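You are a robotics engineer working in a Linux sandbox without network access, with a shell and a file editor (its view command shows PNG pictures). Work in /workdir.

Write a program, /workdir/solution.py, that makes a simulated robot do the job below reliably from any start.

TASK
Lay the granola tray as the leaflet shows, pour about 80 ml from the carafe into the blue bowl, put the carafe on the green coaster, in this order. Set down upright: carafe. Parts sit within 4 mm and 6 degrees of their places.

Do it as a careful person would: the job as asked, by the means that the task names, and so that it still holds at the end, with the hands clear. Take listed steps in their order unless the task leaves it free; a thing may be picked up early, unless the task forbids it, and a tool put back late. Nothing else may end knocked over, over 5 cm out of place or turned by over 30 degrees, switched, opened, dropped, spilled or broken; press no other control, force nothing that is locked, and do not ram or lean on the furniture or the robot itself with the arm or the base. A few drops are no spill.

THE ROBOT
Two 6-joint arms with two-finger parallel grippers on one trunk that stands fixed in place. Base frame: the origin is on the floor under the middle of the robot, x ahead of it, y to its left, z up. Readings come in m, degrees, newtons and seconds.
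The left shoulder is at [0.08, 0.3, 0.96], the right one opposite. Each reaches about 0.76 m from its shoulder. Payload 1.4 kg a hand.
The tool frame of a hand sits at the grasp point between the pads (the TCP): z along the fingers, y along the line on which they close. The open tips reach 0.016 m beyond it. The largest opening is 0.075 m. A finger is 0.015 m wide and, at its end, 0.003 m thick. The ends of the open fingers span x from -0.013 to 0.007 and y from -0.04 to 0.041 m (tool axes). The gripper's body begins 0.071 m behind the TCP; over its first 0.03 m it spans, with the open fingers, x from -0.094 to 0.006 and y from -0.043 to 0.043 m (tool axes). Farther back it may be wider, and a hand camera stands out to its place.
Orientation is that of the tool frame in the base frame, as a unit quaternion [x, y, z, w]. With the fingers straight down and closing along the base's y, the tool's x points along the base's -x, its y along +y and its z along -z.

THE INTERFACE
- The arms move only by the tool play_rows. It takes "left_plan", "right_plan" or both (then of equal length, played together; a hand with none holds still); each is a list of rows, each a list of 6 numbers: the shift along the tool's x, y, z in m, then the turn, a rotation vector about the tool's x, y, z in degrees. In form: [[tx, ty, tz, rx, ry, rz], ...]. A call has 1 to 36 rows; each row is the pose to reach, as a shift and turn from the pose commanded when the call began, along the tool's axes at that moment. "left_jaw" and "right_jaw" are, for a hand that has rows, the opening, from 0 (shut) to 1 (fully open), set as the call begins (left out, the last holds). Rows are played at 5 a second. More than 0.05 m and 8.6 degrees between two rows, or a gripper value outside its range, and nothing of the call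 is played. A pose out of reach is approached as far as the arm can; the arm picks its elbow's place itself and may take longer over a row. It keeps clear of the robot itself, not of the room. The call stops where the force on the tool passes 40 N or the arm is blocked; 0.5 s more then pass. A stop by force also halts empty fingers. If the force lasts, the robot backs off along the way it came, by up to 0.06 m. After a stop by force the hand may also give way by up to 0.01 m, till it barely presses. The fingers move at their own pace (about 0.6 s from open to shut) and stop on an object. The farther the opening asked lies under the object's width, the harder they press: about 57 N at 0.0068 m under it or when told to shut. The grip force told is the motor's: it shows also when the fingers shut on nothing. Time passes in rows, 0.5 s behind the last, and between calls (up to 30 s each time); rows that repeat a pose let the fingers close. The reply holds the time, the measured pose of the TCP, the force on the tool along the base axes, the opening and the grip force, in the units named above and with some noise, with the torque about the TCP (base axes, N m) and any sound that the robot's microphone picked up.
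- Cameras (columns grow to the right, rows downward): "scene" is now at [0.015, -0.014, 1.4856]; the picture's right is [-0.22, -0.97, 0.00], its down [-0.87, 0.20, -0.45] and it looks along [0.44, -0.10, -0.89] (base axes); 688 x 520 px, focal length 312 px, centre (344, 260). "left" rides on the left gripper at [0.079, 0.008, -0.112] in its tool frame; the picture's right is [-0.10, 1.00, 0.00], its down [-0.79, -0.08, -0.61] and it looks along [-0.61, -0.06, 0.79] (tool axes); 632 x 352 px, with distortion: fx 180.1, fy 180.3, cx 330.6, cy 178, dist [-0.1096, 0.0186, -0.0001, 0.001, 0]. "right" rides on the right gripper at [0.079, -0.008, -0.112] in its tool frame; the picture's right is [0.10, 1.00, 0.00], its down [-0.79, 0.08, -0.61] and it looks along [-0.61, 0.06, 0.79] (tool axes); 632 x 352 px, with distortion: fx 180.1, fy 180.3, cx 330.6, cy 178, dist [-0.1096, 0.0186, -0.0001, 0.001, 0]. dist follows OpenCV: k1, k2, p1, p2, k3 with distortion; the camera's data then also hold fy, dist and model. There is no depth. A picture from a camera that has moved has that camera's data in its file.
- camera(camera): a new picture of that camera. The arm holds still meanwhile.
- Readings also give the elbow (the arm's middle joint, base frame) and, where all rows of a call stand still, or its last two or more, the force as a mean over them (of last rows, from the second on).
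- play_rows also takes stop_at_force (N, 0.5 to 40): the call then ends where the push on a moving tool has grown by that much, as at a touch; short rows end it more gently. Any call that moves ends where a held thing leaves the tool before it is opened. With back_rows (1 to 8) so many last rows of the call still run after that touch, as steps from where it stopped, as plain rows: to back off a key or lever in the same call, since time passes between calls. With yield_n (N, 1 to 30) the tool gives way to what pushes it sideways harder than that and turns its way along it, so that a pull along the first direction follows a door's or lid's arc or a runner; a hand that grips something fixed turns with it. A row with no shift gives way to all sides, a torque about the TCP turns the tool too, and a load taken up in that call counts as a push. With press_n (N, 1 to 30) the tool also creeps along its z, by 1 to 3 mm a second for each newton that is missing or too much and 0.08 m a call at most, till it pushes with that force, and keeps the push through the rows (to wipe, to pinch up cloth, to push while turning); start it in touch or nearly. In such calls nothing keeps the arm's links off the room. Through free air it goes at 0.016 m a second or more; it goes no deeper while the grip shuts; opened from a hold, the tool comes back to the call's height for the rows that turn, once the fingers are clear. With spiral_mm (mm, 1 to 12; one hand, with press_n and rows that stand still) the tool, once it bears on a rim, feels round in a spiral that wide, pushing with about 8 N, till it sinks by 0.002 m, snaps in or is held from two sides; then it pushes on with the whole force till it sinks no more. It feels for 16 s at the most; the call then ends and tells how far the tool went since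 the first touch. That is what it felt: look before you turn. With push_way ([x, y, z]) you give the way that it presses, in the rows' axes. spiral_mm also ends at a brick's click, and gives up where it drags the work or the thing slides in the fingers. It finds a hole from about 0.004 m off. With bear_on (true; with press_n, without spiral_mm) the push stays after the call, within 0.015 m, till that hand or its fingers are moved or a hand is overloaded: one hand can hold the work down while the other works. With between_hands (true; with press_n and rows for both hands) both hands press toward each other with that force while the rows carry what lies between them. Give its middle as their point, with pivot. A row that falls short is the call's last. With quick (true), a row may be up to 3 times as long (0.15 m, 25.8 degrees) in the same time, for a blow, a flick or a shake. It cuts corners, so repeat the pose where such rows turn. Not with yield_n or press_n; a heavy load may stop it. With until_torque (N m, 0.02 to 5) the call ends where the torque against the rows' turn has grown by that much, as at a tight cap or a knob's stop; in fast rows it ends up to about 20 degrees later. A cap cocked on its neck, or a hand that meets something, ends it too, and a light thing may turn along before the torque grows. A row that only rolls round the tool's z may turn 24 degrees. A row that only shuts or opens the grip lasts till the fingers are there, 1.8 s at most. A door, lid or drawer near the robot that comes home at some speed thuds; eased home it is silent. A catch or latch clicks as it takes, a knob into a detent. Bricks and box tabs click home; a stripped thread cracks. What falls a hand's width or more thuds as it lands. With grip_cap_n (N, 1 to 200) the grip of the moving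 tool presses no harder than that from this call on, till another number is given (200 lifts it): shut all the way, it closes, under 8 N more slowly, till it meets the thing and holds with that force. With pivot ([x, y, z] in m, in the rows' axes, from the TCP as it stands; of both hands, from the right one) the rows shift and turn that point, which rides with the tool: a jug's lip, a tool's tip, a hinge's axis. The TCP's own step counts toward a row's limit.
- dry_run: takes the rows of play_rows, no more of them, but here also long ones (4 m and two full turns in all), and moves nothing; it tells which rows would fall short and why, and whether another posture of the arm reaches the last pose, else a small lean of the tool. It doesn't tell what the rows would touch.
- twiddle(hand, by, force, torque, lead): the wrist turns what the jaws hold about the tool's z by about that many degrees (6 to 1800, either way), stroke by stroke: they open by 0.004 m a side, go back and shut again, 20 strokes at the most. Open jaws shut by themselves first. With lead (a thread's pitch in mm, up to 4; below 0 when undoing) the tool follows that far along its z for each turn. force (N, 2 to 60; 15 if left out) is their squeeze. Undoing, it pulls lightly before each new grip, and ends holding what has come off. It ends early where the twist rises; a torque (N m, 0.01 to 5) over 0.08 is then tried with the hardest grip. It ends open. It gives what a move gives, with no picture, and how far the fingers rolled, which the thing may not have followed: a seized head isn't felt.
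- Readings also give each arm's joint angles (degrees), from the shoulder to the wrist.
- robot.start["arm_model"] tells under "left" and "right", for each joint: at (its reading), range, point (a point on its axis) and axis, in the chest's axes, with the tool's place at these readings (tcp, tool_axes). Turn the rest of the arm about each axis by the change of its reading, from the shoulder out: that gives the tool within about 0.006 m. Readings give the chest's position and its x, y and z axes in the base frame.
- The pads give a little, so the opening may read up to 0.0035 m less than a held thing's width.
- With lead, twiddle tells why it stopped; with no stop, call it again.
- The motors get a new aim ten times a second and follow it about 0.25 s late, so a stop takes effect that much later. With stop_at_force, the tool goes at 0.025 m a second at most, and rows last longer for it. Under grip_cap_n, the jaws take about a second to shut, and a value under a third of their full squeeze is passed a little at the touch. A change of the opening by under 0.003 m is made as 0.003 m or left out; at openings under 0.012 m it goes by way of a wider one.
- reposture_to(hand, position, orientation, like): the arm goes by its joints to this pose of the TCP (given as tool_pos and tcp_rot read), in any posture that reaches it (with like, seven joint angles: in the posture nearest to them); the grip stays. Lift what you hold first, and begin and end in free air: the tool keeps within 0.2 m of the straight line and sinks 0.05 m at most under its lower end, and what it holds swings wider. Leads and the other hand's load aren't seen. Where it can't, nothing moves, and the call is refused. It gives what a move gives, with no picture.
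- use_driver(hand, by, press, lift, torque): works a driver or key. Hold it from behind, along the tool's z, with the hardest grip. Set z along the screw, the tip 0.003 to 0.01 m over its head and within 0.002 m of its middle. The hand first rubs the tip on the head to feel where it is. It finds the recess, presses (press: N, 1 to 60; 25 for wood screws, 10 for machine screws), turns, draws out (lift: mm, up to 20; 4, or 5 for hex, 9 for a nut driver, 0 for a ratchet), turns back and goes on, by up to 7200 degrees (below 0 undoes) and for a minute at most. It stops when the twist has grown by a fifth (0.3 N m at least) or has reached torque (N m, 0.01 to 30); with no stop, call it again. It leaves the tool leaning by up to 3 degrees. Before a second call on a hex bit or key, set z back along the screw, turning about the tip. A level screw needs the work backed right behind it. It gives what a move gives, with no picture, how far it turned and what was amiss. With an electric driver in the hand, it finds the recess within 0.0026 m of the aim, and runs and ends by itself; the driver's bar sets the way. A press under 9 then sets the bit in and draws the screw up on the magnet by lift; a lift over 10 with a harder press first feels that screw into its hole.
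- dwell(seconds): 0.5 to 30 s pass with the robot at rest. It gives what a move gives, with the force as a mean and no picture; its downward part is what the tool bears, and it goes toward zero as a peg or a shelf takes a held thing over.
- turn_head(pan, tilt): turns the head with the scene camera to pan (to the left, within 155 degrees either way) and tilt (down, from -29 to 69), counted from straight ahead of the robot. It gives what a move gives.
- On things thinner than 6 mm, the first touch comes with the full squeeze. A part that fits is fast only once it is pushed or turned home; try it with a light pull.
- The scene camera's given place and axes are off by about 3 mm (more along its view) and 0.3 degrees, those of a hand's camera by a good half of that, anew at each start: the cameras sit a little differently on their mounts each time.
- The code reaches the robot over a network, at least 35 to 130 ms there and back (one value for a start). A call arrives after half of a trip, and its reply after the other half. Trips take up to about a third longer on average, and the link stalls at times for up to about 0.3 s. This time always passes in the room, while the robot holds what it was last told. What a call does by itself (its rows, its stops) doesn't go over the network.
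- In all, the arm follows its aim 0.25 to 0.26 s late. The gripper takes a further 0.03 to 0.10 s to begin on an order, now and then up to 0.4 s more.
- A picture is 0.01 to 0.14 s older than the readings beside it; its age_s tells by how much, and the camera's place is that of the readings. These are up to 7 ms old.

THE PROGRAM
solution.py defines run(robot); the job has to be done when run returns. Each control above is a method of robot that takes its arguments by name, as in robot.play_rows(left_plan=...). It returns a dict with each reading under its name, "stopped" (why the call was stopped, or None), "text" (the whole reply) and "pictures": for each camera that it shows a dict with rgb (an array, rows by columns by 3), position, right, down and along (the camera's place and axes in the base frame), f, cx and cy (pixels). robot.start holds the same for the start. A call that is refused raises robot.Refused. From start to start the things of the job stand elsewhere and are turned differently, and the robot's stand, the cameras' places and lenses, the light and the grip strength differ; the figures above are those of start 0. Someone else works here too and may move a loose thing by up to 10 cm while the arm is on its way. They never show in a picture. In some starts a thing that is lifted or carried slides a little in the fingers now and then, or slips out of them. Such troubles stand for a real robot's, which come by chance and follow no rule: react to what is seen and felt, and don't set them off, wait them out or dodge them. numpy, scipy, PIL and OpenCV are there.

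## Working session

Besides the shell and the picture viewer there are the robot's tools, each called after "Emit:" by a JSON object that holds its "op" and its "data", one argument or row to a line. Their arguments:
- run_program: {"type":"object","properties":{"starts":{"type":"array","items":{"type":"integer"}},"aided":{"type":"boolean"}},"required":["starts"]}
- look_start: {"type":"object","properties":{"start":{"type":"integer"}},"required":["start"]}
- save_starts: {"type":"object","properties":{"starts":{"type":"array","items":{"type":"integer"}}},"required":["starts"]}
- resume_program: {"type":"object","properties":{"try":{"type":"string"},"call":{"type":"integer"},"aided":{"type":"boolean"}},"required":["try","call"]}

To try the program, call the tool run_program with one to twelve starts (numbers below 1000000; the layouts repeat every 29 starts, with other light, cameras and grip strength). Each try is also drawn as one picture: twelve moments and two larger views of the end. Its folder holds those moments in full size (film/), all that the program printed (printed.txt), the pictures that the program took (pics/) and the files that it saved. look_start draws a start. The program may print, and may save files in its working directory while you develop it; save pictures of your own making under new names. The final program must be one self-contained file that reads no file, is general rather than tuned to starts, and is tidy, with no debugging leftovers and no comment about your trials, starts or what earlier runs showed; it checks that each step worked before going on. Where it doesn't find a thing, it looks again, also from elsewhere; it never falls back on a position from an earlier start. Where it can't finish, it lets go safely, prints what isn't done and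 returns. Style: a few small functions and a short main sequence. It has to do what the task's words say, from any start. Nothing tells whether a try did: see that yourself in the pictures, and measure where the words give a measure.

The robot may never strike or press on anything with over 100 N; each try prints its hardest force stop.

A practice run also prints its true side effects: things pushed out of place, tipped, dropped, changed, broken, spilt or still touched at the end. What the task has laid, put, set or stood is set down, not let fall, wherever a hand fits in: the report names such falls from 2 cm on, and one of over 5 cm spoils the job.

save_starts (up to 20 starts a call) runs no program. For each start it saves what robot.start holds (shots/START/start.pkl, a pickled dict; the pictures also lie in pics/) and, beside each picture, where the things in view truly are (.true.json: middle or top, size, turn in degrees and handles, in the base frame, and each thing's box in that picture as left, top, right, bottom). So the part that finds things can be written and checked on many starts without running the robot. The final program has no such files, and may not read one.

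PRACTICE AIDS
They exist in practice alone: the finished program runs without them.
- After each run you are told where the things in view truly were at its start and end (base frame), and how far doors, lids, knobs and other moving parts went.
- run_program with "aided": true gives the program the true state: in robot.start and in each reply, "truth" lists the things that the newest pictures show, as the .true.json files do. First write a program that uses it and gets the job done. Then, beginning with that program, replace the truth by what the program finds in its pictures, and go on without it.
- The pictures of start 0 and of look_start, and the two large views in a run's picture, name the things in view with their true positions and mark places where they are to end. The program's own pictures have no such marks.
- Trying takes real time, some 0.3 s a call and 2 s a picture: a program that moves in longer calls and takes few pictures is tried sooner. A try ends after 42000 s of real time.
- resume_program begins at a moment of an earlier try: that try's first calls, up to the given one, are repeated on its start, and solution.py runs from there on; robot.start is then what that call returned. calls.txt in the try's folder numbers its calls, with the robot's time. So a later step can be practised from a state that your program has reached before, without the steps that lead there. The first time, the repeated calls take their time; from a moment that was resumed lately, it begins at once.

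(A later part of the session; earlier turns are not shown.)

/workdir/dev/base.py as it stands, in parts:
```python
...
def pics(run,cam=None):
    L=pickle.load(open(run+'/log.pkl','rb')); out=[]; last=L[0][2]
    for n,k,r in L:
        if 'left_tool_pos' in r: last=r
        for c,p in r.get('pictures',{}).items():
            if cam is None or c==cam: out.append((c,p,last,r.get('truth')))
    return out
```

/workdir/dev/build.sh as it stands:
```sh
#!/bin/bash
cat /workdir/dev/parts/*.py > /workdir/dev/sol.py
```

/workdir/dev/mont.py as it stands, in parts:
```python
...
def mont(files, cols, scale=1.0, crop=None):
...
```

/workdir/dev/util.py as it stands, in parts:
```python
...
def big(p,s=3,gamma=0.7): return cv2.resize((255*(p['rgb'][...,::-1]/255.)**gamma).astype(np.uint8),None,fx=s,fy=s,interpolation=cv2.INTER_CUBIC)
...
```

```bash
cd /workdir/dev; ./build.sh; python ev2.py all 2>&1 | cut -c1-230
```

```text
r0 leaf 0.76 (762,-121,2) | tray 0.88 e4 y-1 | bowl 0.71 e9 | clus 0.89 e6 /0.49@44,4 | spoo 0.97 e13 y-2 /0.49@38,-50 | pot 0.90 e6 /0.40@80,-78 | cara 1.02 e8 /0.59@49,-50 3.4s
r1 leaf 0.65 (591,-40,-2) | tray 0.94 e6 y1 | bowl 0.81 e5 | clus MISS /0.73@53,-78 | spoo 0.95 e7 y-0 /0.46@28,-39 | pot 0.89 e5 /0.50@31,23 | cara MISS /0.66@74,-78 2.9s
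r3 leaf 0.72 (689,96,-2) | tray 0.91 e5 y1 | bowl 0.75 e4 | clus 0.89 e5 /0.72@63,-66 | spoo 0.83 e4 y-0 /0.35@66,-71 | pot 0.90 e4 /0.40@76,-62 | cara 0.98 e1 /0.72@56,-31 2.9s
r6 leaf 0.74 (703,-3,4) | tray 0.92 e9 y0 | bowl 0.73 e13 | clus 0.92 e9 /0.72@64,-79 | spoo 0.97 e18 y-1 /0.35@66,-83 | pot 0.80 e13 /0.44@59,-16 | cara 1.01 e19 /0.68@50,-43 2.7s
r9 leaf 0.64 (595,-58,6) | tray 0.94 e4 y-0 | bowl 0.72 e3 | clus 0.70 e6 /0.50@33,4 | spoo 0.94 e7 y3 /0.47@30,-55 | pot 0.95 e3 /0.40@44,-58 | cara 0.95 e8 /0.66@57,-5 2.8s
r11 leaf 0.68 (731,-47,6) | tray 0.88 e0 y-0 | bowl 0.78 e3 | clus 0.86 e4 /0.58@42,3 | spoo 0.77 e10 y3 /0.30@68,-83 | pot 0.73 e2 /0.44@58,3 | cara 0.97 e4 /0.67@58,-44 2.8s
r14 leaf 0.68 (647,100,2) | tray 0.94 e3 y0 /0.38@39,6 | bowl 0.73 e4 | clus 0.66 e8 /0.70@58,-66 | spoo 0.92 e6 y-3 /0.33@61,-70 | pot 0.97 e4 /0.40@72,-79 | cara 0.94 e5 /0.65@41,-35 2.8s
r18 leaf 0.64 (594,86,-2) | tray 0.97 e7 y0 /0.39@38,3 | bowl 0.71 e8 | clus 0.63 e7 /0.68@54,-71 | spoo 0.89 e7 y-3 /0.32@56,-76 | pot 0.96 e4 /0.40@76,-80 | cara 0.97 e7 /0.65@75,-71 2.9s
s0 leaf 0.65 (762,-121,2) | tray 0.87 e4 y-1 | bowl 0.78 e6 | clus 0.50 e8 /0.61@44,-72 | spoo 0.94 e13 y-2 /0.44@37,-52 | pot 0.87 e6 /0.38@63,-47 | cara 0.88 e8 /0.52@54,30 2.8s
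s1 leaf 0.61 (633,-51,2)[588,-45,-2] | tray 0.90 e8 y1 | bowl 0.73 e6 /0.28@62,-20 | clus 0.54 e8 /0.50@24,9 | spoo 0.93 e6 y3 /0.58@46,-35 | pot 0.85 e1 /0.40@28,-58 | cara MISS /0.56@59,-5 2.8s
s2 leaf 0.64 (710,-166,6)[697,-165,4] | tray 0.90 e2 y-1 | bowl 0.77 e8 | clus 0.70 e7 /0.49@38,5 | spoo 0.93 e7 y3 /0.37@45,-39 | pot MISS /0.38@20,-53 | cara 0.57 e4 /0.56@34,59 2.7s
s3 leaf 0.65 (720,95,0)[683,95,-2] | tray 0.71 e5 y1 | bowl 0.38 e12 /0.27@50,34 | clus 0.76 e5 /0.44@42,24 | spoo 0.81 e4 y-0 /0.46@47,25 | pot 0.65 e7 /0.42@47,14 | cara MISS /0.58@46,33 2.7s
s4 leaf 0.60 (727,-178,0)[680,-175,-4] | tray 0.87 e6 y-0 | bowl 0.75 e8 | clus 0.74 e4 /0.51@41,-44 | spoo 0.70 e13 y-4 /0.44@52,-54 | pot 0.65 e7 /0.37@20,-43 | cara MISS /0.57@69,-13 2.7s
s5 leaf 0.68 (699,5,-2) | tray 0.89 e7 y-0 | bowl 0.86 e9 | clus 0.61 e9 /0.47@44,5 | spoo MISS /0.25@82,49 | pot 0.93 e4 /0.38@23,-49 | cara MISS /0.59@47,-51 2.8s
s6 leaf 0.74 (703,-3,4) | tray 0.94 e9 y0 | bowl 0.69 e10 | clus 0.76 e9 /0.51@63,1 | spoo MISS /0.25@45,-54 | pot 0.94 e13 /0.40@18,-53 | cara MISS /0.75@40,-42 2.7s
s7 leaf 0.61 (622,-42,0)[567,-32,-1] | tray 0.90 e8 y-1 /0.36@45,-10 | bowl 0.89 e10 | clus 0.57 e15 /0.46@60,-15 | spoo MISS /0.73@56,-40 | pot 0.90 e13 /0.37@77,55 | cara MISS /0.59@34,56 2.7s
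s8 leaf 0.67 (692,82,2)[672,90,3] | tray 0.71 e7 y-0 | bowl 0.23 e5 /0.24@40,69 | clus 0.75 e7 /0.64@63,-66 | spoo 0.87 e7 y1 /0.38@42,16 | pot MISS /0.40@56,14 | cara MISS /0.57@48,38 2.8s
s9 leaf 0.56 (636,-52,0)[570,-46,1] | tray 0.92 e4 y-0 | bowl 0.88 e1 /0.31@62,-21 | clus 0.48 e5 /0.53@60,-16 | spoo MISS /0.78@30,-41 | pot 0.44 e12 /0.37@78,60 | cara MISS /0.61@30,-58 2.8s
s10 leaf 0.60 (678,21,0)[643,29,-2] | tray 0.91 e5 y-1 /0.37@49,-8 | bowl 0.53 e7 | clus 0.54 e8 /0.55@50,-36 | spoo 0.92 e4 y3 /0.41@40,-50 | pot 0.59 e5 /0.38@27,-57 | cara MISS /0.58@42,-30 2.8s
s11 leaf 0.74 (696,-37,2) | tray 0.93 e0 y-0 | bowl 0.81 e3 | clus 0.69 e5 /0.58@43,-71 | spoo 0.75 e2 y-0 /0.26@61,-81 | pot 0.62 e4 /0.40@76,-78 | cara 0.88 e4 /0.67@49,35 2.7s
s12 leaf 0.66 (668,-80,4)[646,-73,5] | tray 0.92 e8 y-1 /0.39@48,-8 | bowl 0.83 e10 | clus 0.45 e10 /0.54@56,3 | spoo 0.77 e13 y2 /0.48@36,-41 | pot MISS /0.37@24,-54 | cara MISS /0.56@41,-37 2.8s
s13 leaf 0.64 (745,114,6)[694,115,3] | tray 0.79 e13 y1 | bowl MISS /0.24@44,70 | clus 0.64 e5 /0.66@64,-66 | spoo 0.80 e9 y-0 /0.40@64,-69 | pot MISS /0.40@16,-48 | cara 0.78 e13 /0.64@43,39 2.8s
s14 leaf 0.62 (657,107,-2)[642,100,3] | tray 0.85 e3 y0 | bowl 0.53 e20 /0.30@49,34 | clus 0.70 e8 /0.54@63,-66 | spoo MISS /0.32@57,-65 | pot MISS /0.46@33,13 | cara 0.84 e2 /0.69@43,40 2.8s
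s15 leaf 0.66 (671,-2,2)[626,3,0] | tray 0.89 e4 y-0 | bowl 0.69 e4 /0.20@15,21 | clus 0.54 e8 /0.51@64,18 | spoo 0.93 e9 y-1 /0.39@48,-52 | pot 0.90 e6 /0.35@20,-46 | cara MISS /0.61@63,-1 2.8s
s16 leaf 0.71 (734,26,2) | tray 0.86 e10 y-1 /0.36@49,-0 | bowl 0.55 e13 /0.33@60,27 | clus 0.77 e7 /0.62@53,-58 | spoo 0.95 e14 y1 /0.40@50,-44 | pot 0.69 e13 /0.39@22,-52 | cara MISS /0.59@51,35 2.9s
s17 leaf 0.68 (727,-44,2) | tray 0.87 e6 y1 | bowl 0.75 e7 | clus 0.72 e10 /0.68@51,-62 | spoo 0.96 e2 y-2 /0.51@41,-42 | pot 0.90 e4 /0.40@21,-56 | cara 0.53 e5 /0.58@68,-4 2.8s
s18 leaf 0.58 (626,79,2)[580,83,-1] | tray 0.91 e8 y0 | bowl 0.79 e8 | clus 0.66 e3 /0.50@61,-2 | spoo 0.46 e16 y-3 /0.57@55,-40 | pot 0.86 e9 /0.40@31,-61 | cara 0.73 e7 /0.59@24,51 2.8s
s19 leaf 0.70 (713,18,4) | tray 0.93 e9 y-2 | bowl 0.30 e16 /0.29@54,24 | clus 0.81 e18 /0.64@56,-64 | spoo MISS /0.28@32,-11 | pot 0.41 e18 /0.39@20,-49 | cara MISS /0.76@49,37 2.9s
s20 leaf 0.62 (689,-126,-4)[646,-129,-6] | tray 0.93 e7 y-0 | bowl 0.80 e7 | clus 0.45 e8 /0.50@29,-1 | spoo 0.54 e7 y-18 /0.37@51,-54 | pot 0.87 e6 /0.38@78,63 | cara MISS /0.52@64,-12 2.7s
s21 leaf 0.72 (706,42,4) | tray 0.89 e2 y-2 | bowl 0.66 e7 | clus 0.50 e8 /0.66@63,-77 | spoo 0.95 e8 y3 /0.42@65,-81 | pot 0.91 e6 /0.39@75,-73 | cara 1.01 e6 /0.62@50,40 2.7s
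s22 leaf 0.66 (622,128,2)[584,127,-1] | tray 0.76 e9 y0 | bowl 0.66 e6 | clus 0.65 e10 /0.53@58,-65 | spoo 0.92 e7 y-3 /0.50@51,-36 | pot 0.80 e4 /0.45@50,11 | cara 0.85 e5 /0.60@58,11 2.7s
s23 leaf 0.65 (671,110,-2)[639,106,3] | tray 0.85 e9 y-0 | bowl 0.64 e5 /0.32@55,38 | clus 0.73 e11 /0.51@52,-60 | spoo 0.88 e5 y1 /0.40@45,-27 | pot 0.61 e4 /0.43@38,14 | cara 0.73 e4 /0.59@65,9 2.8s
s24 leaf 0.70 (741,-40,2) | tray 0.69 e6 y-0 /0.30@47,-2 | bowl 0.45 e14 /0.30@55,25 | clus 0.63 e5 /0.50@56,-63 | spoo 0.78 e19 y-2 /0.38@40,16 | pot 0.73 e2 /0.44@51,17 | cara 0.52 e3 /0.55@70,69 2.8s
s25 leaf 0.71 (689,-100,2)[647,-99,-1] | tray 0.90 e10 y0 | bowl 0.81 e9 | clus 0.61 e13 /0.47@67,-21 | spoo MISS /0.25@67,-32 | pot MISS /0.38@25,-52 | cara MISS /0.56@40,-40 2.7s
s26 leaf 0.66 (686,-26,10)[637,-11,7] | tray 0.79 e9 y1 | bowl 0.53 e7 /0.31@46,37 | clus 0.69 e5 /0.58@30,-71 | spoo 0.62 e5 y-0 /0.37@27,12 | pot 0.88 e5 /0.40@43,14 | cara 0.79 e3 /0.72@42,38 2.8s
s27 leaf 0.70 (707,2,6) | tray 0.59 e11 y1 /0.28@46,8 | bowl 0.40 e14 /0.30@45,37 | clus 0.78 e6 /0.46@63,-65 | spoo MISS /0.77@50,-35 | pot 0.86 e9 /0.45@37,11 | cara 0.88 e8 /0.62@38,41 2.7s
s28 leaf 0.62 (748,14,-4) | tray 0.88 e1 y1 | bowl 0.74 e6 | clus 0.59 e4 /0.70@45,-70 | spoo 0.96 e7 y2 /0.28@70,-84 | pot 0.89 e3 /0.38@59,-56 | cara 0.85 e5 /0.57@49,-36 2.7s
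s29 leaf 0.66 (857,-138,2) | tray 0.90 e6 y-1 | bowl 0.80 e3 /0.36@79,-27 | clus 0.59 e10 /0.61@44,-71 | spoo 0.94 e4 y1 /0.43@37,-50 | pot 0.90 e2 /0.39@62,-46 | cara 0.97 e2 /0.59@55,30 2.7s
s30 leaf 0.65 (629,-51,2)[588,-45,-2] | tray 0.89 e6 y1 | bowl 0.78 e7 | clus 0.59 e8 /0.53@24,9 | spoo 0.94 e4 y3 /0.66@45,-35 | pot 0.89 e3 /0.36@29,-59 | cara MISS /0.59@58,-5 2.6s
s31 leaf 0.61 (717,-177,6)[697,-165,4] | tray 0.91 e6 y-1 | bowl 0.74 e7 | clus 0.68 e8 /0.47@25,-46 | spoo 0.95 e13 y3 /0.46@43,-50 | pot MISS /0.40@39,27 | cara 0.73 e15 /0.58@75,69 2.7s
s32 leaf 0.72 (713,91,0)[683,95,-2] | tray 0.71 e5 y1 | bowl 0.35 e17 /0.26@50,33 | clus 0.80 e11 /0.73@62,-66 | spoo 0.78 e8 y-0 /0.44@46,25 | pot 0.49 e11 /0.41@53,15 | cara MISS /0.59@67,7 2.8s
s33 leaf 0.65 (699,-175,-4)[680,-175,-4] | tray 0.92 e6 y-0 | bowl 0.72 e12 | clus 0.70 e11 /0.48@34,0 | spoo 0.93 e13 y-4 /0.50@52,-55 | pot 0.65 e8 /0.40@19,-51 | cara MISS /0.67@43,-38 2.7s
s34 leaf 0.58 (703,5,-2) | tray 0.89 e7 y-0 | bowl 0.82 e13 | clus 0.61 e9 /0.47@45,5 | spoo MISS /0.25@52,7 | pot 0.88 e7 /0.40@20,-50 | cara MISS /0.53@68,-1 2.8s
s35 leaf 0.74 (706,5,2) | tray 0.93 e7 y0 | bowl 0.74 e7 | clus 0.76 e6 /0.50@64,2 | spoo 0.44 e13 y8 /0.25@51,-53 | pot 0.92 e3 /0.40@19,-53 | cara MISS /0.70@48,38 2.7s
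s36 leaf 0.60 (647,-32,-8)[567,-32,-1] | tray 0.90 e3 y-1 | bowl 0.85 e7 /0.30@61,-19 | clus 0.61 e7 /0.51@59,-14 | spoo MISS /0.77@53,-40 | pot 0.87 e5 /0.38@72,69 | cara MISS /0.57@57,-4 2.8s
s37 leaf 0.63 (704,72,10)[672,90,3] | tray 0.74 e7 y-0 | bowl MISS /0.25@43,70 | clus 0.73 e7 /0.70@62,-66 | spoo 0.86 e3 y-2 /0.39@45,19 | pot MISS /0.43@50,14 | cara MISS /0.62@47,37 2.8s
s38 leaf 0.65 (616,-51,6)[570,-46,1] | tray 0.88 e4 y-0 | bowl 0.89 e4 | clus 0.67 e3 /0.48@54,-80 | spoo MISS /0.83@30,-40 | pot MISS /0.38@16,-47 | cara MISS /0.61@57,-5 2.8s
s39 leaf 0.65 (664,28,-4)[643,29,-2] | tray 0.88 e8 y-1 | bowl 0.51 e7 /0.28@55,25 | clus 0.70 e10 /0.56@52,-36 | spoo 0.97 e14 y3 /0.38@44,-45 | pot 0.65 e10 /0.38@26,-56 | cara MISS /0.65@51,38 2.8s
```

```bash
cd /workdir/dev; python - <<'E'
from an import *
ims=[]
for s in (1,14,18,9):
    c,p,r,tr=U.pics(f'/workdir/runs/009_start{s}')[3]; ims.append(U.big(p,3,1)[240:690,420:1980])
cv2.imwrite('a.png',U.mont(ims,1,1))
E
```

```text
(no output)
```

View /workdir/dev/a.png

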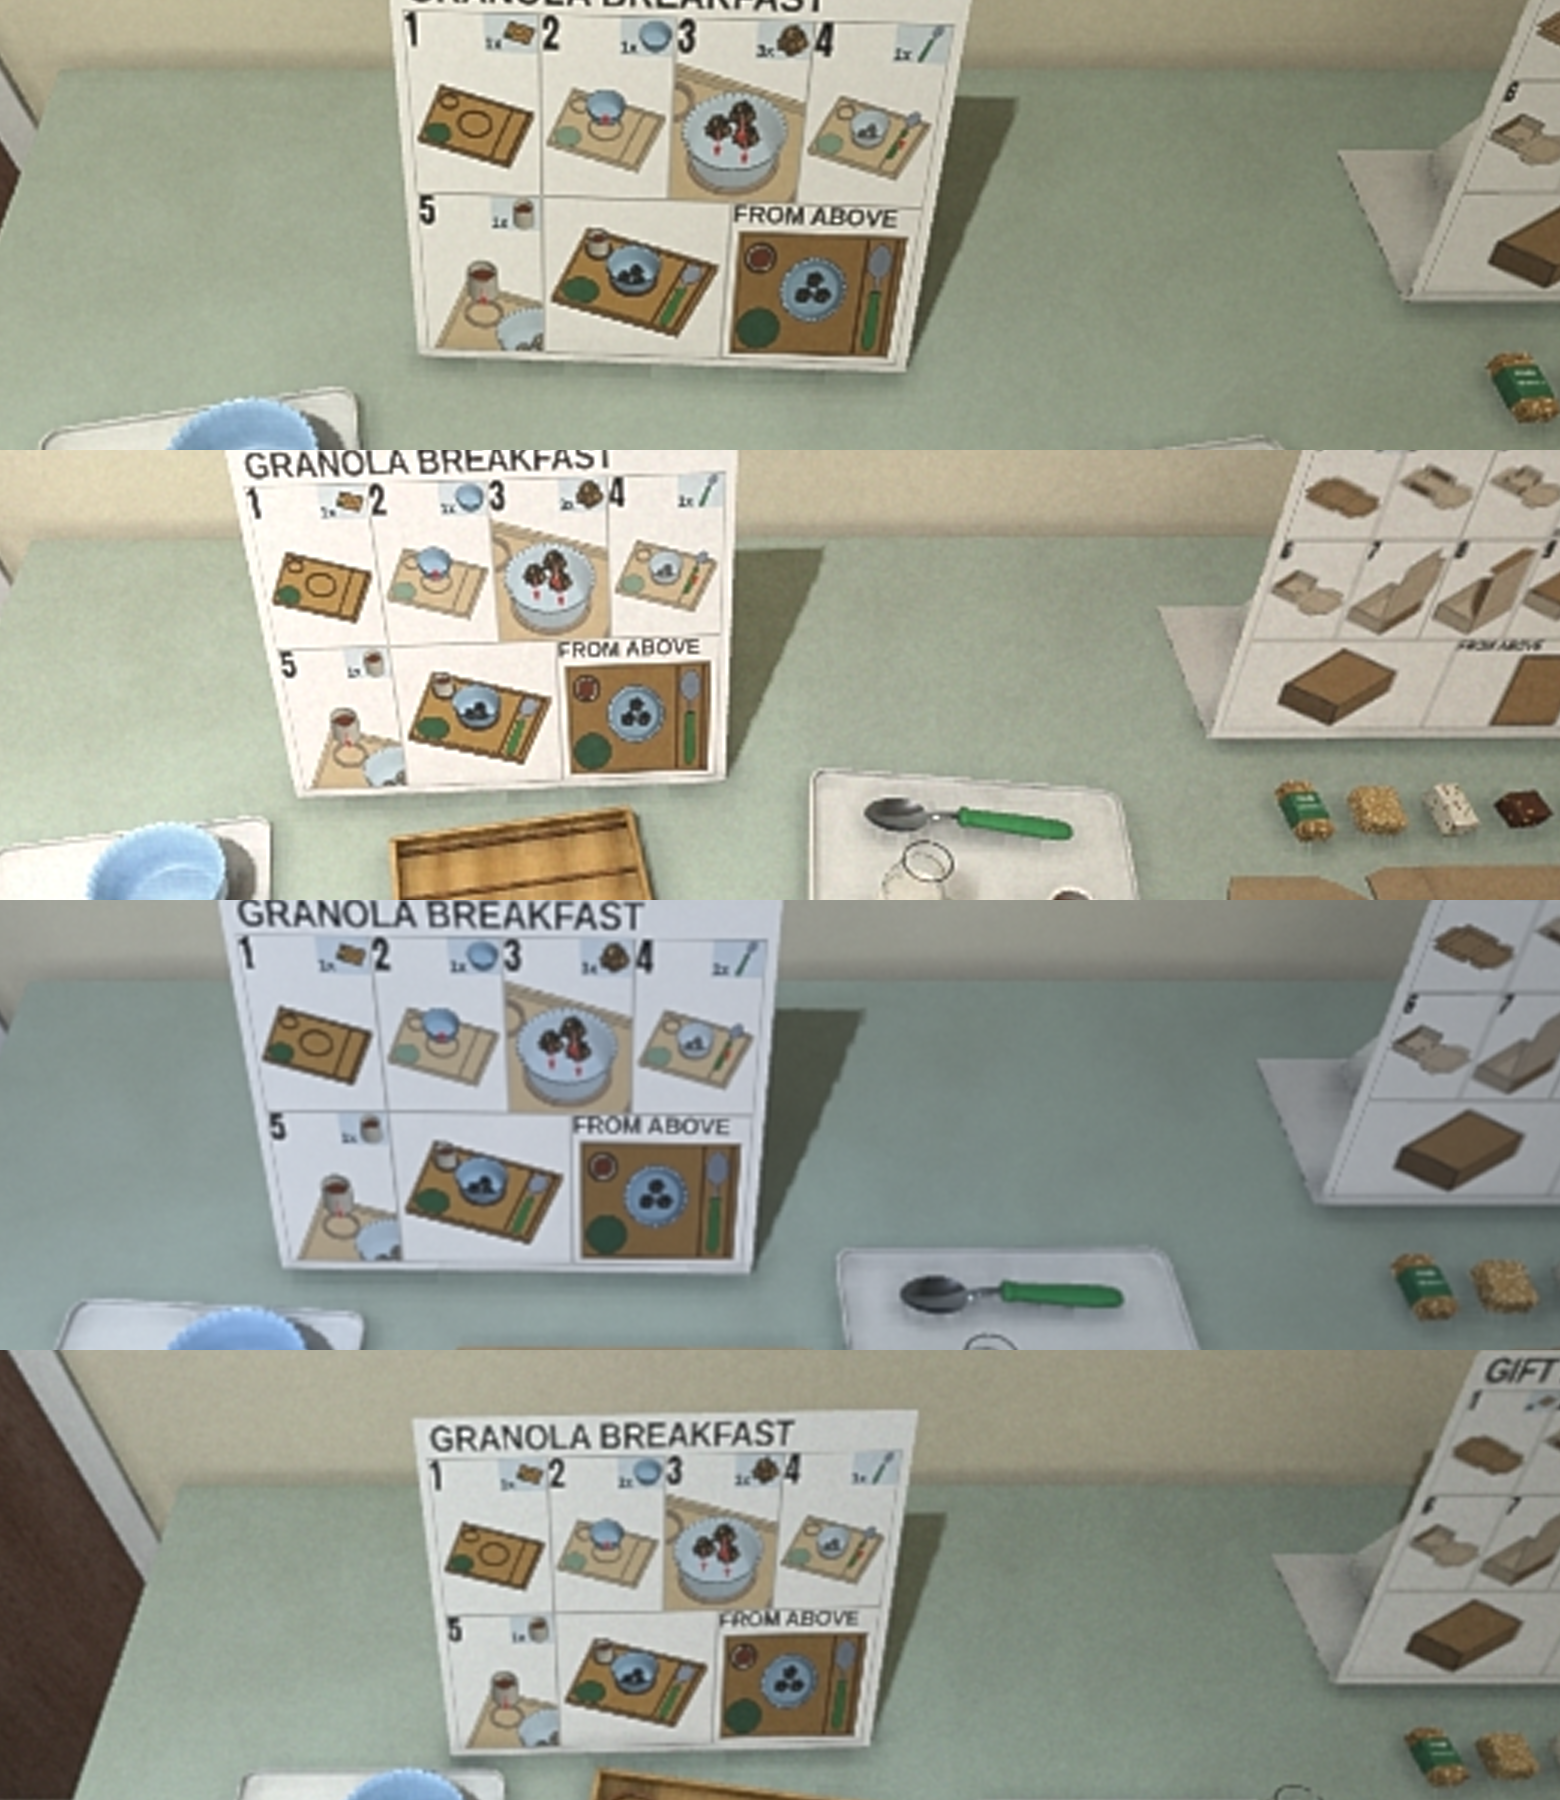

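```bash
cd /workdir/dev; python - <<'E'
from an import *
ims=[]
for s in (1,18,9):
    c,p,r,tr=U.pics(f'/workdir/runs/009_start{s}')[3]; ims.append(U.big(p,3,1)[590:1050,400:1700])
cv2.imwrite('a.png',U.mont(ims,1,1))
E
```

```text
(no output)
```

View /workdir/dev/a.png

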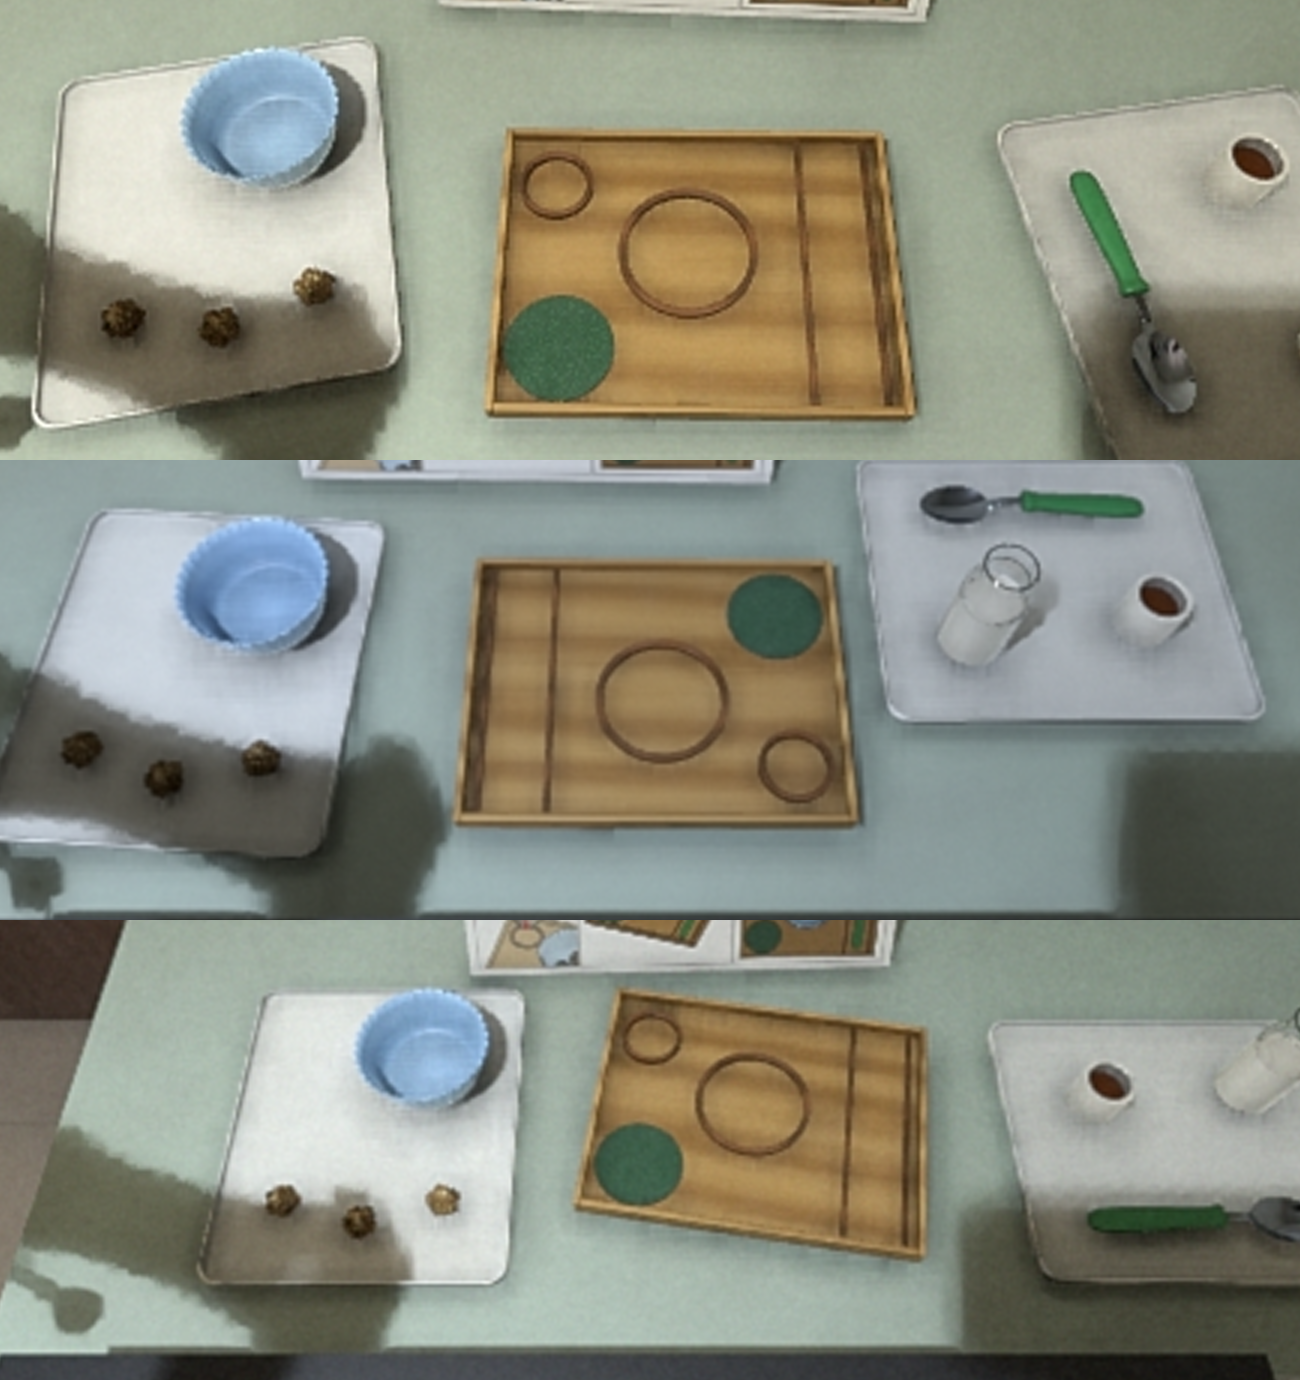

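```bash
cd /workdir/dev; ls -la . parts; cat build.sh; cat head.txt; cat parts/10_geometry.py parts/20_things.py
```

```text
.:
total 77364
drwxr-xr-x 4 agent agent     4096 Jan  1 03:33 .
drwxr-xr-x 7 agent agent     4096 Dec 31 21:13 ..
drwxr-xr-x 2 agent agent     4096 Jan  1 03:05 __pycache__
-rw-r--r-- 1 agent agent  1751847 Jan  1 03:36 a.png
-rw-r--r-- 1 agent agent     4743 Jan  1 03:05 an.py
-rw-r--r-- 1 agent agent  1760109 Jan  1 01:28 b.png
-rw-r--r-- 1 agent agent  3967688 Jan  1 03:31 ba.pkl
-rw-r--r-- 1 agent agent     5348 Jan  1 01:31 ba.py
-rw-r--r-- 1 agent agent     4085 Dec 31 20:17 base.py
-rwxr-xr-x 1 agent agent       62 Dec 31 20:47 build.sh
-rw-r--r-- 1 agent agent     1153 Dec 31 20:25 cal1.py
-rw-r--r-- 1 agent agent      817 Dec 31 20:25 cal2.py
-rw-r--r-- 1 agent agent     1242 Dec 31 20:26 cal3.py
-rw-r--r-- 1 agent agent     2411 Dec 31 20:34 ctl.py
-rw-r--r-- 1 agent agent     2495 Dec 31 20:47 ev1.py
-rw-r--r-- 1 agent agent     1662 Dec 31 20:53 ev2.py
-rw-r--r-- 1 agent agent     6612 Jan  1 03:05 exp.py
-rw-r--r-- 1 agent agent      658 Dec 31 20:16 fric.py
-rw-r--r-- 1 agent agent     1215 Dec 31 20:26 fric2.py
-rw-r--r-- 1 agent agent      277 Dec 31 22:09 head.txt
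-rw-r--r-- 1 agent agent     5042 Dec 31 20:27 kin.py
-rw-r--r-- 1 agent agent      261 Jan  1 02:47 last2.py
-rw-r--r-- 1 agent agent     2101 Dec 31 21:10 lay.py
-rw-r--r-- 1 agent agent      866 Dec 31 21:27 lead.py
-rw-r--r-- 1 agent agent 70502714 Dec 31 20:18 leaf.pkl
-rw-r--r-- 1 agent agent     3026 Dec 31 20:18 leaf.py
-rw-r--r-- 1 agent agent  1017165 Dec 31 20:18 leaflet_top.png
-rw-r--r-- 1 agent agent      680 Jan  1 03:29 lv.py
-rw-r--r-- 1 agent agent      621 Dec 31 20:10 mont.py
drwxr-xr-x 2 agent agent     4096 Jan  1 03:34 parts
-rw-r--r-- 1 agent agent     1604 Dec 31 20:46 plan0.py
-rw-r--r-- 1 agent agent      410 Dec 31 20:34 rec.py
-rw-r--r-- 1 agent agent     4725 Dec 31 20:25 see.py
-rw-r--r-- 1 agent agent     1621 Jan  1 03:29 shapes.py
-rw-r--r-- 1 agent agent    51595 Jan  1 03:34 sol.py
-rw-r--r-- 1 agent agent     3562 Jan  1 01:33 spy.py
-rw-r--r-- 1 agent agent      435 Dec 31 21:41 t1.py
-rw-r--r-- 1 agent agent      589 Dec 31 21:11 t2.py
-rw-r--r-- 1 agent agent      937 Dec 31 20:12 tab.py
-rw-r--r-- 1 agent agent     2260 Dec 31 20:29 util.py

parts:
total 76
drwxr-xr-x 2 agent agent  4096 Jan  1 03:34 .
drwxr-xr-x 4 agent agent  4096 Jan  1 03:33 ..
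-rw-r--r-- 1 agent agent  6028 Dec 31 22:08 10_geometry.py
-rw-r--r-- 1 agent agent  6868 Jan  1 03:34 20_things.py
-rw-r--r-- 1 agent agent 11136 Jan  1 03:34 30_seeing.py
-rw-r--r-- 1 agent agent  1835 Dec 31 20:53 35_search.py
-rw-r--r-- 1 agent agent  7236 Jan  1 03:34 40_arm.py
-rw-r--r-- 1 agent agent  4748 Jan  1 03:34 50_plan.py
-rw-r--r-- 1 agent agent  5284 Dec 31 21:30 60_table.py
-rw-r--r-- 1 agent agent  4504 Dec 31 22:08 70_handle.py
-rw-r--r-- 1 agent agent  3956 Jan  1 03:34 80_pour.py
#!/bin/bash
cat /workdir/dev/parts/*.py > /workdir/dev/sol.py
import sys; sys.path.insert(0,'/workdir/dev')
import importlib.util
spec=importlib.util.spec_from_file_location('mytrace','/workdir/dev/spy.py'); tr=importlib.util.module_from_spec(spec); spec.loader.exec_module(tr)
from sol import *
S=tr.sol
def run(robot): tr.go(robot,main)
"""Lays the granola tray, pours 80 ml into the bowl and sets the carafe on its coaster.

The scene camera finds the things. A Kalman filter lays their outlines on the edges in the
hand pictures, and so learns both where they are and how far the arms' readings are off.
Lengths are in metres, angles in radians, and a pose is a 4 x 4 matrix.
"""
import copy
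import itertools
from dataclasses import dataclass

import cv2
import numpy as np
from numpy import degrees as deg, radians as rad
from numpy.linalg import inv, norm
from scipy.ndimage import gaussian_filter1d, maximum_filter1d, uniform_filter1d
from scipy.spatial import ConvexHull
from scipy.spatial.transform import Rotation

MM = 0.001
X, Y, Z = range(3)


class Trouble(Exception):
    """A step did not work."""


# ---------------------------------------------------------------- poses and shapes

def spin(axis, angle):
    cos, sin = np.cos(angle), np.sin(angle)
    i, j = (axis + 1) % 3, (axis + 2) % 3
    T = np.tile(np.eye(4), np.shape(angle) + (1, 1))
    T[..., i, i], T[..., i, j], T[..., j, i], T[..., j, j] = cos, -sin, sin, cos
    return T


def shift(x=0.0, y=0.0, z=0.0):
    offset = np.stack(np.broadcast_arrays(x, y, z), -1)
    T = np.tile(np.eye(4), offset.shape[:-1] + (1, 1))
    T[..., :3, 3] = offset
    return T


def pose(rotation, position):
    T = np.eye(4)
    T[:3, :3], T[:3, 3] = rotation.as_matrix(), position
    return T


def as_pose(twist):
    return pose(Rotation.from_rotvec(twist[3:]), twist[:3])


def as_twist(T):
    return np.r_[T[:3, 3], Rotation.from_matrix(T[:3, :3]).as_rotvec()]


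def carry(T, points):
    return points @ np.swapaxes(T[..., :3, :3], -1, -2) + T[..., None, :3, 3]


def heading(T):
    return np.arctan2(T[1, 0], T[0, 0])


def slant(T):
    return np.arccos(np.clip(T[2, 2], -1, 1))


def levelled(T, height):
    return shift(T[0, 3], T[1, 3], height) @ spin(Z, heading(T))


def lathe(*profile, at=(0, 0), count=36):
    """Rings of points, from (radius, height) pairs in mm."""
    turn = np.linspace(0, 2 * np.pi, count, endpoint=False)
    return MM * np.vstack([np.c_[at[0] + r * np.cos(turn), at[1] + r * np.sin(turn), np.full(count, z)]
                           for r, z in profile])


def frame(half_x, half_y, z, at=(0, 0), count=12):
    """Points round a level rectangle, from sizes in mm."""
    corners = np.array([(-1, -1, 1), (1, -1, 1), (1, 1, 1), (-1, 1, 1)]) * (half_x, half_y, z) + (*at, 0)
    return MM * np.linspace(corners, np.roll(corners, -1, 0), count, endpoint=False).reshape(-1, 3)


def block(*sections):
    """Corners of a convex piece, from sections (x from, x to, y from, y to, z) in mm."""
    return MM * np.array([(x, y, s[4]) for s in sections for x in s[:2] for y in s[2:4]])


# ---------------------------------------------------------------- the arms' build

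UPPER_ARM, FOREARM, CRANK, WRIST, HAND, HAND_OFFSET = 0.264, 0.2522, rad(13.76), 0.0739, 0.1665, 0.0437
LOW, HIGH = rad([-100, -30, 35, -84, -84, -114]), rad([100, 112, 160, 84, 84, 114])
FRICTION_LAG = rad([0.38, 1.4, 0.88, 0.88, 0.72, 0.75])     # how far each joint trails its command
JOINT_SCATTER = rad([0.08, 0.25, 0.2, 0.2, 0.17, 0.2])      # how exactly a small step can be made
STIFFNESS = np.array([80, 80, 80, 10, 10, 10])              # N m per radian
WIDEST = 0.075
FINGER = [block((-7, 7, 0, 3, 16), (-13, 7, 0, 5.5, 9), (-48, 7, 0, 17, -25)),
          block((-48, 7, 0, 17, -25), (-90, 7, 0, 26, -43), (-90, 7, 0, 26, -62))]
PALM = [block((-94, 7, -50, 50, -62), (-94, 7, -45, 45, -105)),
        block((-78, -10, -34, 34, -105), (-95, 10, -50, 50, -230)),
        block((-15, 102, -20, 20, -106), (-15, 102, -20, 20, -136))]


def forward(base, joints):
    swing, shoulder, elbow, pitch, yaw, roll = np.moveaxis(joints, -1, 0)
    return (shift(*base) @ spin(Z, swing) @ shift(0.02) @ spin(Y, shoulder) @ shift(z=UPPER_ARM)
            @ spin(Y, elbow - CRANK) @ shift(z=FOREARM) @ spin(Y, pitch + CRANK) @ shift(z=WRIST)
            @ spin(X, yaw) @ spin(Z, roll) @ shift(HAND_OFFSET, 0, HAND))


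def inverse(base, T):
    x, y, z = np.moveaxis((T @ [-HAND_OFFSET, 0, -HAND, 1])[..., :3] - base, -1, 0)
    swing = np.arctan2(y, x)
    R = spin(Z, -swing) @ T
    tip = np.arctan2(R[..., 0, 2], R[..., 2, 2]) % (2 * np.pi)
    out, up = np.hypot(x, y) - 0.02 - WRIST * np.sin(tip), z - WRIST * np.cos(tip)
    bend = np.arccos(np.clip((out**2 + up**2 - UPPER_ARM**2 - FOREARM**2) / (2 * UPPER_ARM * FOREARM), -1, 1))
    shoulder = np.arctan2(out, up) - np.arctan2(FOREARM * np.sin(bend), UPPER_ARM + FOREARM * np.cos(bend))
    return np.stack([swing, shoulder, bend + CRANK, tip - shoulder - bend - CRANK,
                     -np.arcsin(np.clip(R[..., 1, 2], -1, 1)), np.arctan2(R[..., 1, 0], R[..., 1, 1])], -1)


def slack(joints):
    return np.minimum(joints - LOW, HIGH - joints).min(-1)


def gripper(opening):
    """The hand as convex pieces in the tool frame."""
    return [(piece + (0, opening / 2, 0)) * (1, side, 1) for piece in FINGER for side in (1, -1)] + PALM


def clearance(tools, pieces, points):
    """For each tool pose, how near the pieces that ride with it come to any of the points."""
    gaps = np.full(len(tools), 1.0)
    planes = [np.unique(ConvexHull(piece).equations.round(5), axis=0).astype(np.float32) for piece in pieces]
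    for i, local in enumerate(carry(inv(tools), points).astype(np.float32)):
        local = local[norm(local - (0, 0, -0.06), axis=1) < 0.22]
        if len(local):
            gaps[i] = min((local @ plane[:, :3].T + plane[:, 3]).max(1).min() for plane in planes)
    return gaps


def grips(spots, leans, tilts=(0,), turns=(0,), bite=8):
    """Tool poses that close on a spot (mm) of a thing, this far (mm) beyond the grasp point."""
    return np.array([spin(Z, rad(turn)) @ shift(*np.multiply(spot, MM)) @ spin(X, rad(tilt))
                     @ spin(Y, rad(180 - lean)) @ shift(2 * MM, 0, -bite * MM)
                     for spot, lean, tilt, turn in itertools.product(spots, leans, tilts, turns)])


# ---------------------------------------------------------------- the things

TABLE, START_HEIGHT, FLOOR = 0.74, 0.744, 8 * MM     # FLOOR: the tray's, above the table
ANY_EDGE, DARK_LINE = "any edge", "dark line"

# A tone is log brightness, log red/green and log green/blue. These are middle and spread, against the table's.
COLOURS = {"table": ((-0.2, 0, 0.03), (0.6, 0.035, 0.09)),
           "white": ((0.1, 0.05, -0.03), (0.6, 0.045, 0.07)),
           "wood": ((-0.4, 0.29, 0.39), (0.8, 0.13, 0.16)),
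           "cork": ((-0.7, -0.3, 0.17), (0.7, 0.14, 0.12)),
           "blue": ((0, -0.17, -0.24), (1.2, 0.16, 0.15)),
           "oats": ((-0.9, 0.24, 0.33), (1.0, 0.13, 0.19)),
           "green": ((-0.6, -0.54, 0.37), (0.9, 0.24, 0.2)),
           "steel": ((-0.9, 0.03, -0.03), (0.6, 0.1, 0.13)),
           "syrup": ((-1.2, 0.53, 0.4), (0.6, 0.2, 0.3))}


def on_tray(x, y, z=0, turn=0):
    return shift(x * MM, y * MM, FLOOR + z * MM) @ spin(Z, rad(turn))


# The places that the leaflet shows, in the tray's frame.
BOWL_PLACE, POT_PLACE, SPOON_PLACE = on_tray(-6, 12), on_tray(-108, 68), on_tray(108, 0, turn=90)
CLUSTER_PLACES = [on_tray(-6, 31.6, 4), on_tray(-23, 2.2, 4), on_tray(11, 2.2, 4)]
COASTER = on_tray(-100, -65, 4)


def turns(*degrees):
    return spin(Z, rad(np.arange(*degrees)))


@dataclass
class Outline:
    """A convex piece of a thing, and how the tone changes from outside it to inside."""
    points: np.ndarray
    step: object
    rough: float = 0.2 * MM
    side: int = 0           # 1 or -1: only the half toward or away from the camera shows
    top: float = np.inf     # nothing shows above this height


@dataclass
class Kind:
    name: str
    solid: np.ndarray       # points on its surface; the origin is the middle of its foot
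    outlines: list
    marks: list             # (points, colour, weight) that tell it in a picture; the first is round
    headings: np.ndarray = None     # the turns to try in a search, unless it is round
    grips: np.ndarray = None        # the best first
    width: float = 0.0      # between the pads
    opening: float = 0.0    # of the fingers round it, where room is scarce
    squeeze: float = 0.0    # N
    weight: float = 0.0     # N
    rests: tuple = ()       # where it can wait on the tray for another grip or the other hand


def dots(*profile, at=(0, 0)):
    return lathe(*profile, at=at, count=10)


def oval_bar(*sections):
    """Points round oval sections (x, half width, half thickness, height) in mm."""
    turn = np.linspace(0, 2 * np.pi, 12, endpoint=False)
    return MM * np.vstack([np.c_[np.full(12, x), w * np.cos(turn), z + t * np.sin(turn)] for x, w, t, z in sections])


def leaflet_kind():
    sheet = lambda points: carry(spin(Y, rad(-70)) @ shift(141 * MM), points)
    page = np.vstack([frame(141 * share, 210 * share, 0) for share in (1, 0.8, 0.6, 0.4)])
    marks = [(sheet(frame(136, 205, 0, count=8)), "white", 0.7), (sheet(frame(150, 219, 0, count=8)), "white", -0.5),
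             (sheet(frame(100, 150, 0)), DARK_LINE, 1)]
    return Kind("leaflet", sheet(page), [], marks, turns(-12, 13, 2))


def tray_kind():
    box, coaster = np.r_[frame(149.2, 114, 0), frame(150.3, 115, 18)], (-100, -64.5)
    solid = np.r_[frame(147, 112, 20, count=30), frame(26, 109, 14, (108, 0), count=24)]
    outlines = [Outline(box, (0, 0.35, 0.35)), Outline(lathe((40.2, 11.3), at=coaster), (0, -0.6, -0.2))]
    marks = [(dots((33, 12), at=coaster), "cork", 0.3), (frame(142, 107, 15, count=8), "wood", 0.7),
             (frame(160, 125, 10, count=8), "wood", -0.7)]
    return Kind("tray", solid, outlines, marks, turns(0, 360, 3))


def bowl_kind():
    body = lathe((41, 0.7), (46.7, 8), (49, 18), (52, 30), (54, 40), (59.8, 47.3))
    marks = [(dots((53, 47), (45, 47)), "blue", 1), (lathe((66, 45), count=20), "blue", -0.7)]
    rim = grips([(0, 52, 30)], (20, 10, 30, 40, 50), [-16], bite=0)
    both = np.stack([rim, np.diag([1, -1, 1, 1]) @ rim @ np.diag([1, -1, 1, 1])], 1).reshape(-1, 4, 4)
    return Kind("bowl", body, [Outline(body, (0, -0.11, -0.11), 0.6 * MM)], marks,
                grips=both, width=4 * MM, opening=40 * MM, squeeze=40, weight=0.9)


def cluster_kind():
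    body = lathe((12.7, 1), (14.9, 6), (11.7, 13), (5.7, 21.8), count=16)
    marks = [(dots((9, 12), (4, 12)), "oats", 0.75), (dots((24, 12)), "oats", -1.2), (dots((27, 12)), "white", 0.25)]
    return Kind("cluster", body, [Outline(body, (0, 0.2, 0.35), 1.2 * MM)], marks,
                grips=grips([(0, 0, 12)], (22, 15, 28, 8, 34, 40)), width=28 * MM, opening=42 * MM, squeeze=4,
                rests=[COASTER])


def spoon_kind():
    handle = oval_bar((-98.5, 4, 2, 5.4), (-92.5, 10.8, 5.6, 5.4), (-50, 10.9, 7.3, 9), (10.7, 8.6, 6.3, 15.6))
    head = lathe((20.7, 10), (12.4, 2.4)) * (1.46, 1, 1) + (68.3 * MM, 0, 0)
    marks = [(dots((5, 9), at=(-44, 0)), "green", 0.1), (frame(48, 5, 9, (-44, 0), 5), "green", 0.65),
             (frame(63, 19, 9, (-44, 0), 5), "green", -0.5), (dots((12, 8), at=(70, 0)), "steel", 0.25)]
    return Kind("spoon", np.r_[handle, head], [Outline(handle, (0, -0.35, 0.05), 0.7 * MM), Outline(head, ANY_EDGE, 0.7 * MM)], marks, turns(0, 360, 3),
                grips=grips([(-22, 0, 11.5), (-55, 0, 11)], (20, 10, 30, 0, 40, -10), (0, 10, -10), (0, 180), bite=9),
                width=21 * MM, opening=33 * MM, squeeze=25, weight=0.3,
                rests=[on_tray(x, y, 2, turn + back) for back in (0, 180)
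                       for x, y, turn in ((-32, -80, 0), (-46, -52, -24), (-80, 0, 73))])


def pot_kind():
    body, mouth = lathe((22.3, 1.8), (22.4, 15), (22.5, 30), (22.5, 42.5)), lathe((18.3, 44))
    outlines = [Outline(body, ANY_EDGE), Outline(mouth, (0, 0.5, 0.3), side=1), Outline(mouth, (-0.4, 0, 0), side=-1)]
    marks = [(dots((8, 38), (3, 38)), "syrup", 0.6), (dots((22, 44)), "white", 0.4)]
    return Kind("pot", body, outlines, marks, grips=grips([(0, 0, 27)], (25, 35, 15, 45, 52), bite=2),
                width=45 * MM, opening=62 * MM, squeeze=20, weight=0.7, rests=[COASTER])


def carafe_kind():
    body = lathe((26, 0), (26, 25), (25.5, 50), (24.5, 75), (20, 95), (20, 112))
    outlines = [Outline(lathe((18.7, 111.3)), DARK_LINE),
                Outline(lathe((26.4, 1), (25.6, 55), (25.3, 74)), ANY_EDGE, 0.6 * MM, top=72 * MM)]
    marks = [(lathe((19, 111), count=24), DARK_LINE, 0.9), (dots((11, 111), (28, 111)), DARK_LINE, -0.6),
             (dots((12, 12), (12, 35)), "white", 0.4), (dots((12, 12), (12, 35)), DARK_LINE, -1)]
    return Kind("carafe", body, outlines, marks, grips=grips([(0, 0, 62)], (60, 55, 65, 50), bite=2),
                width=50 * MM, opening=WIDEST, squeeze=45, weight=2.6, rests=[on_tray(40, -78)])


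LEAFLET, TRAY, BOWL, CLUSTER = leaflet_kind(), tray_kind(), bowl_kind(), cluster_kind()
SPOON, POT, CARAFE = spoon_kind(), pot_kind(), carafe_kind()
```

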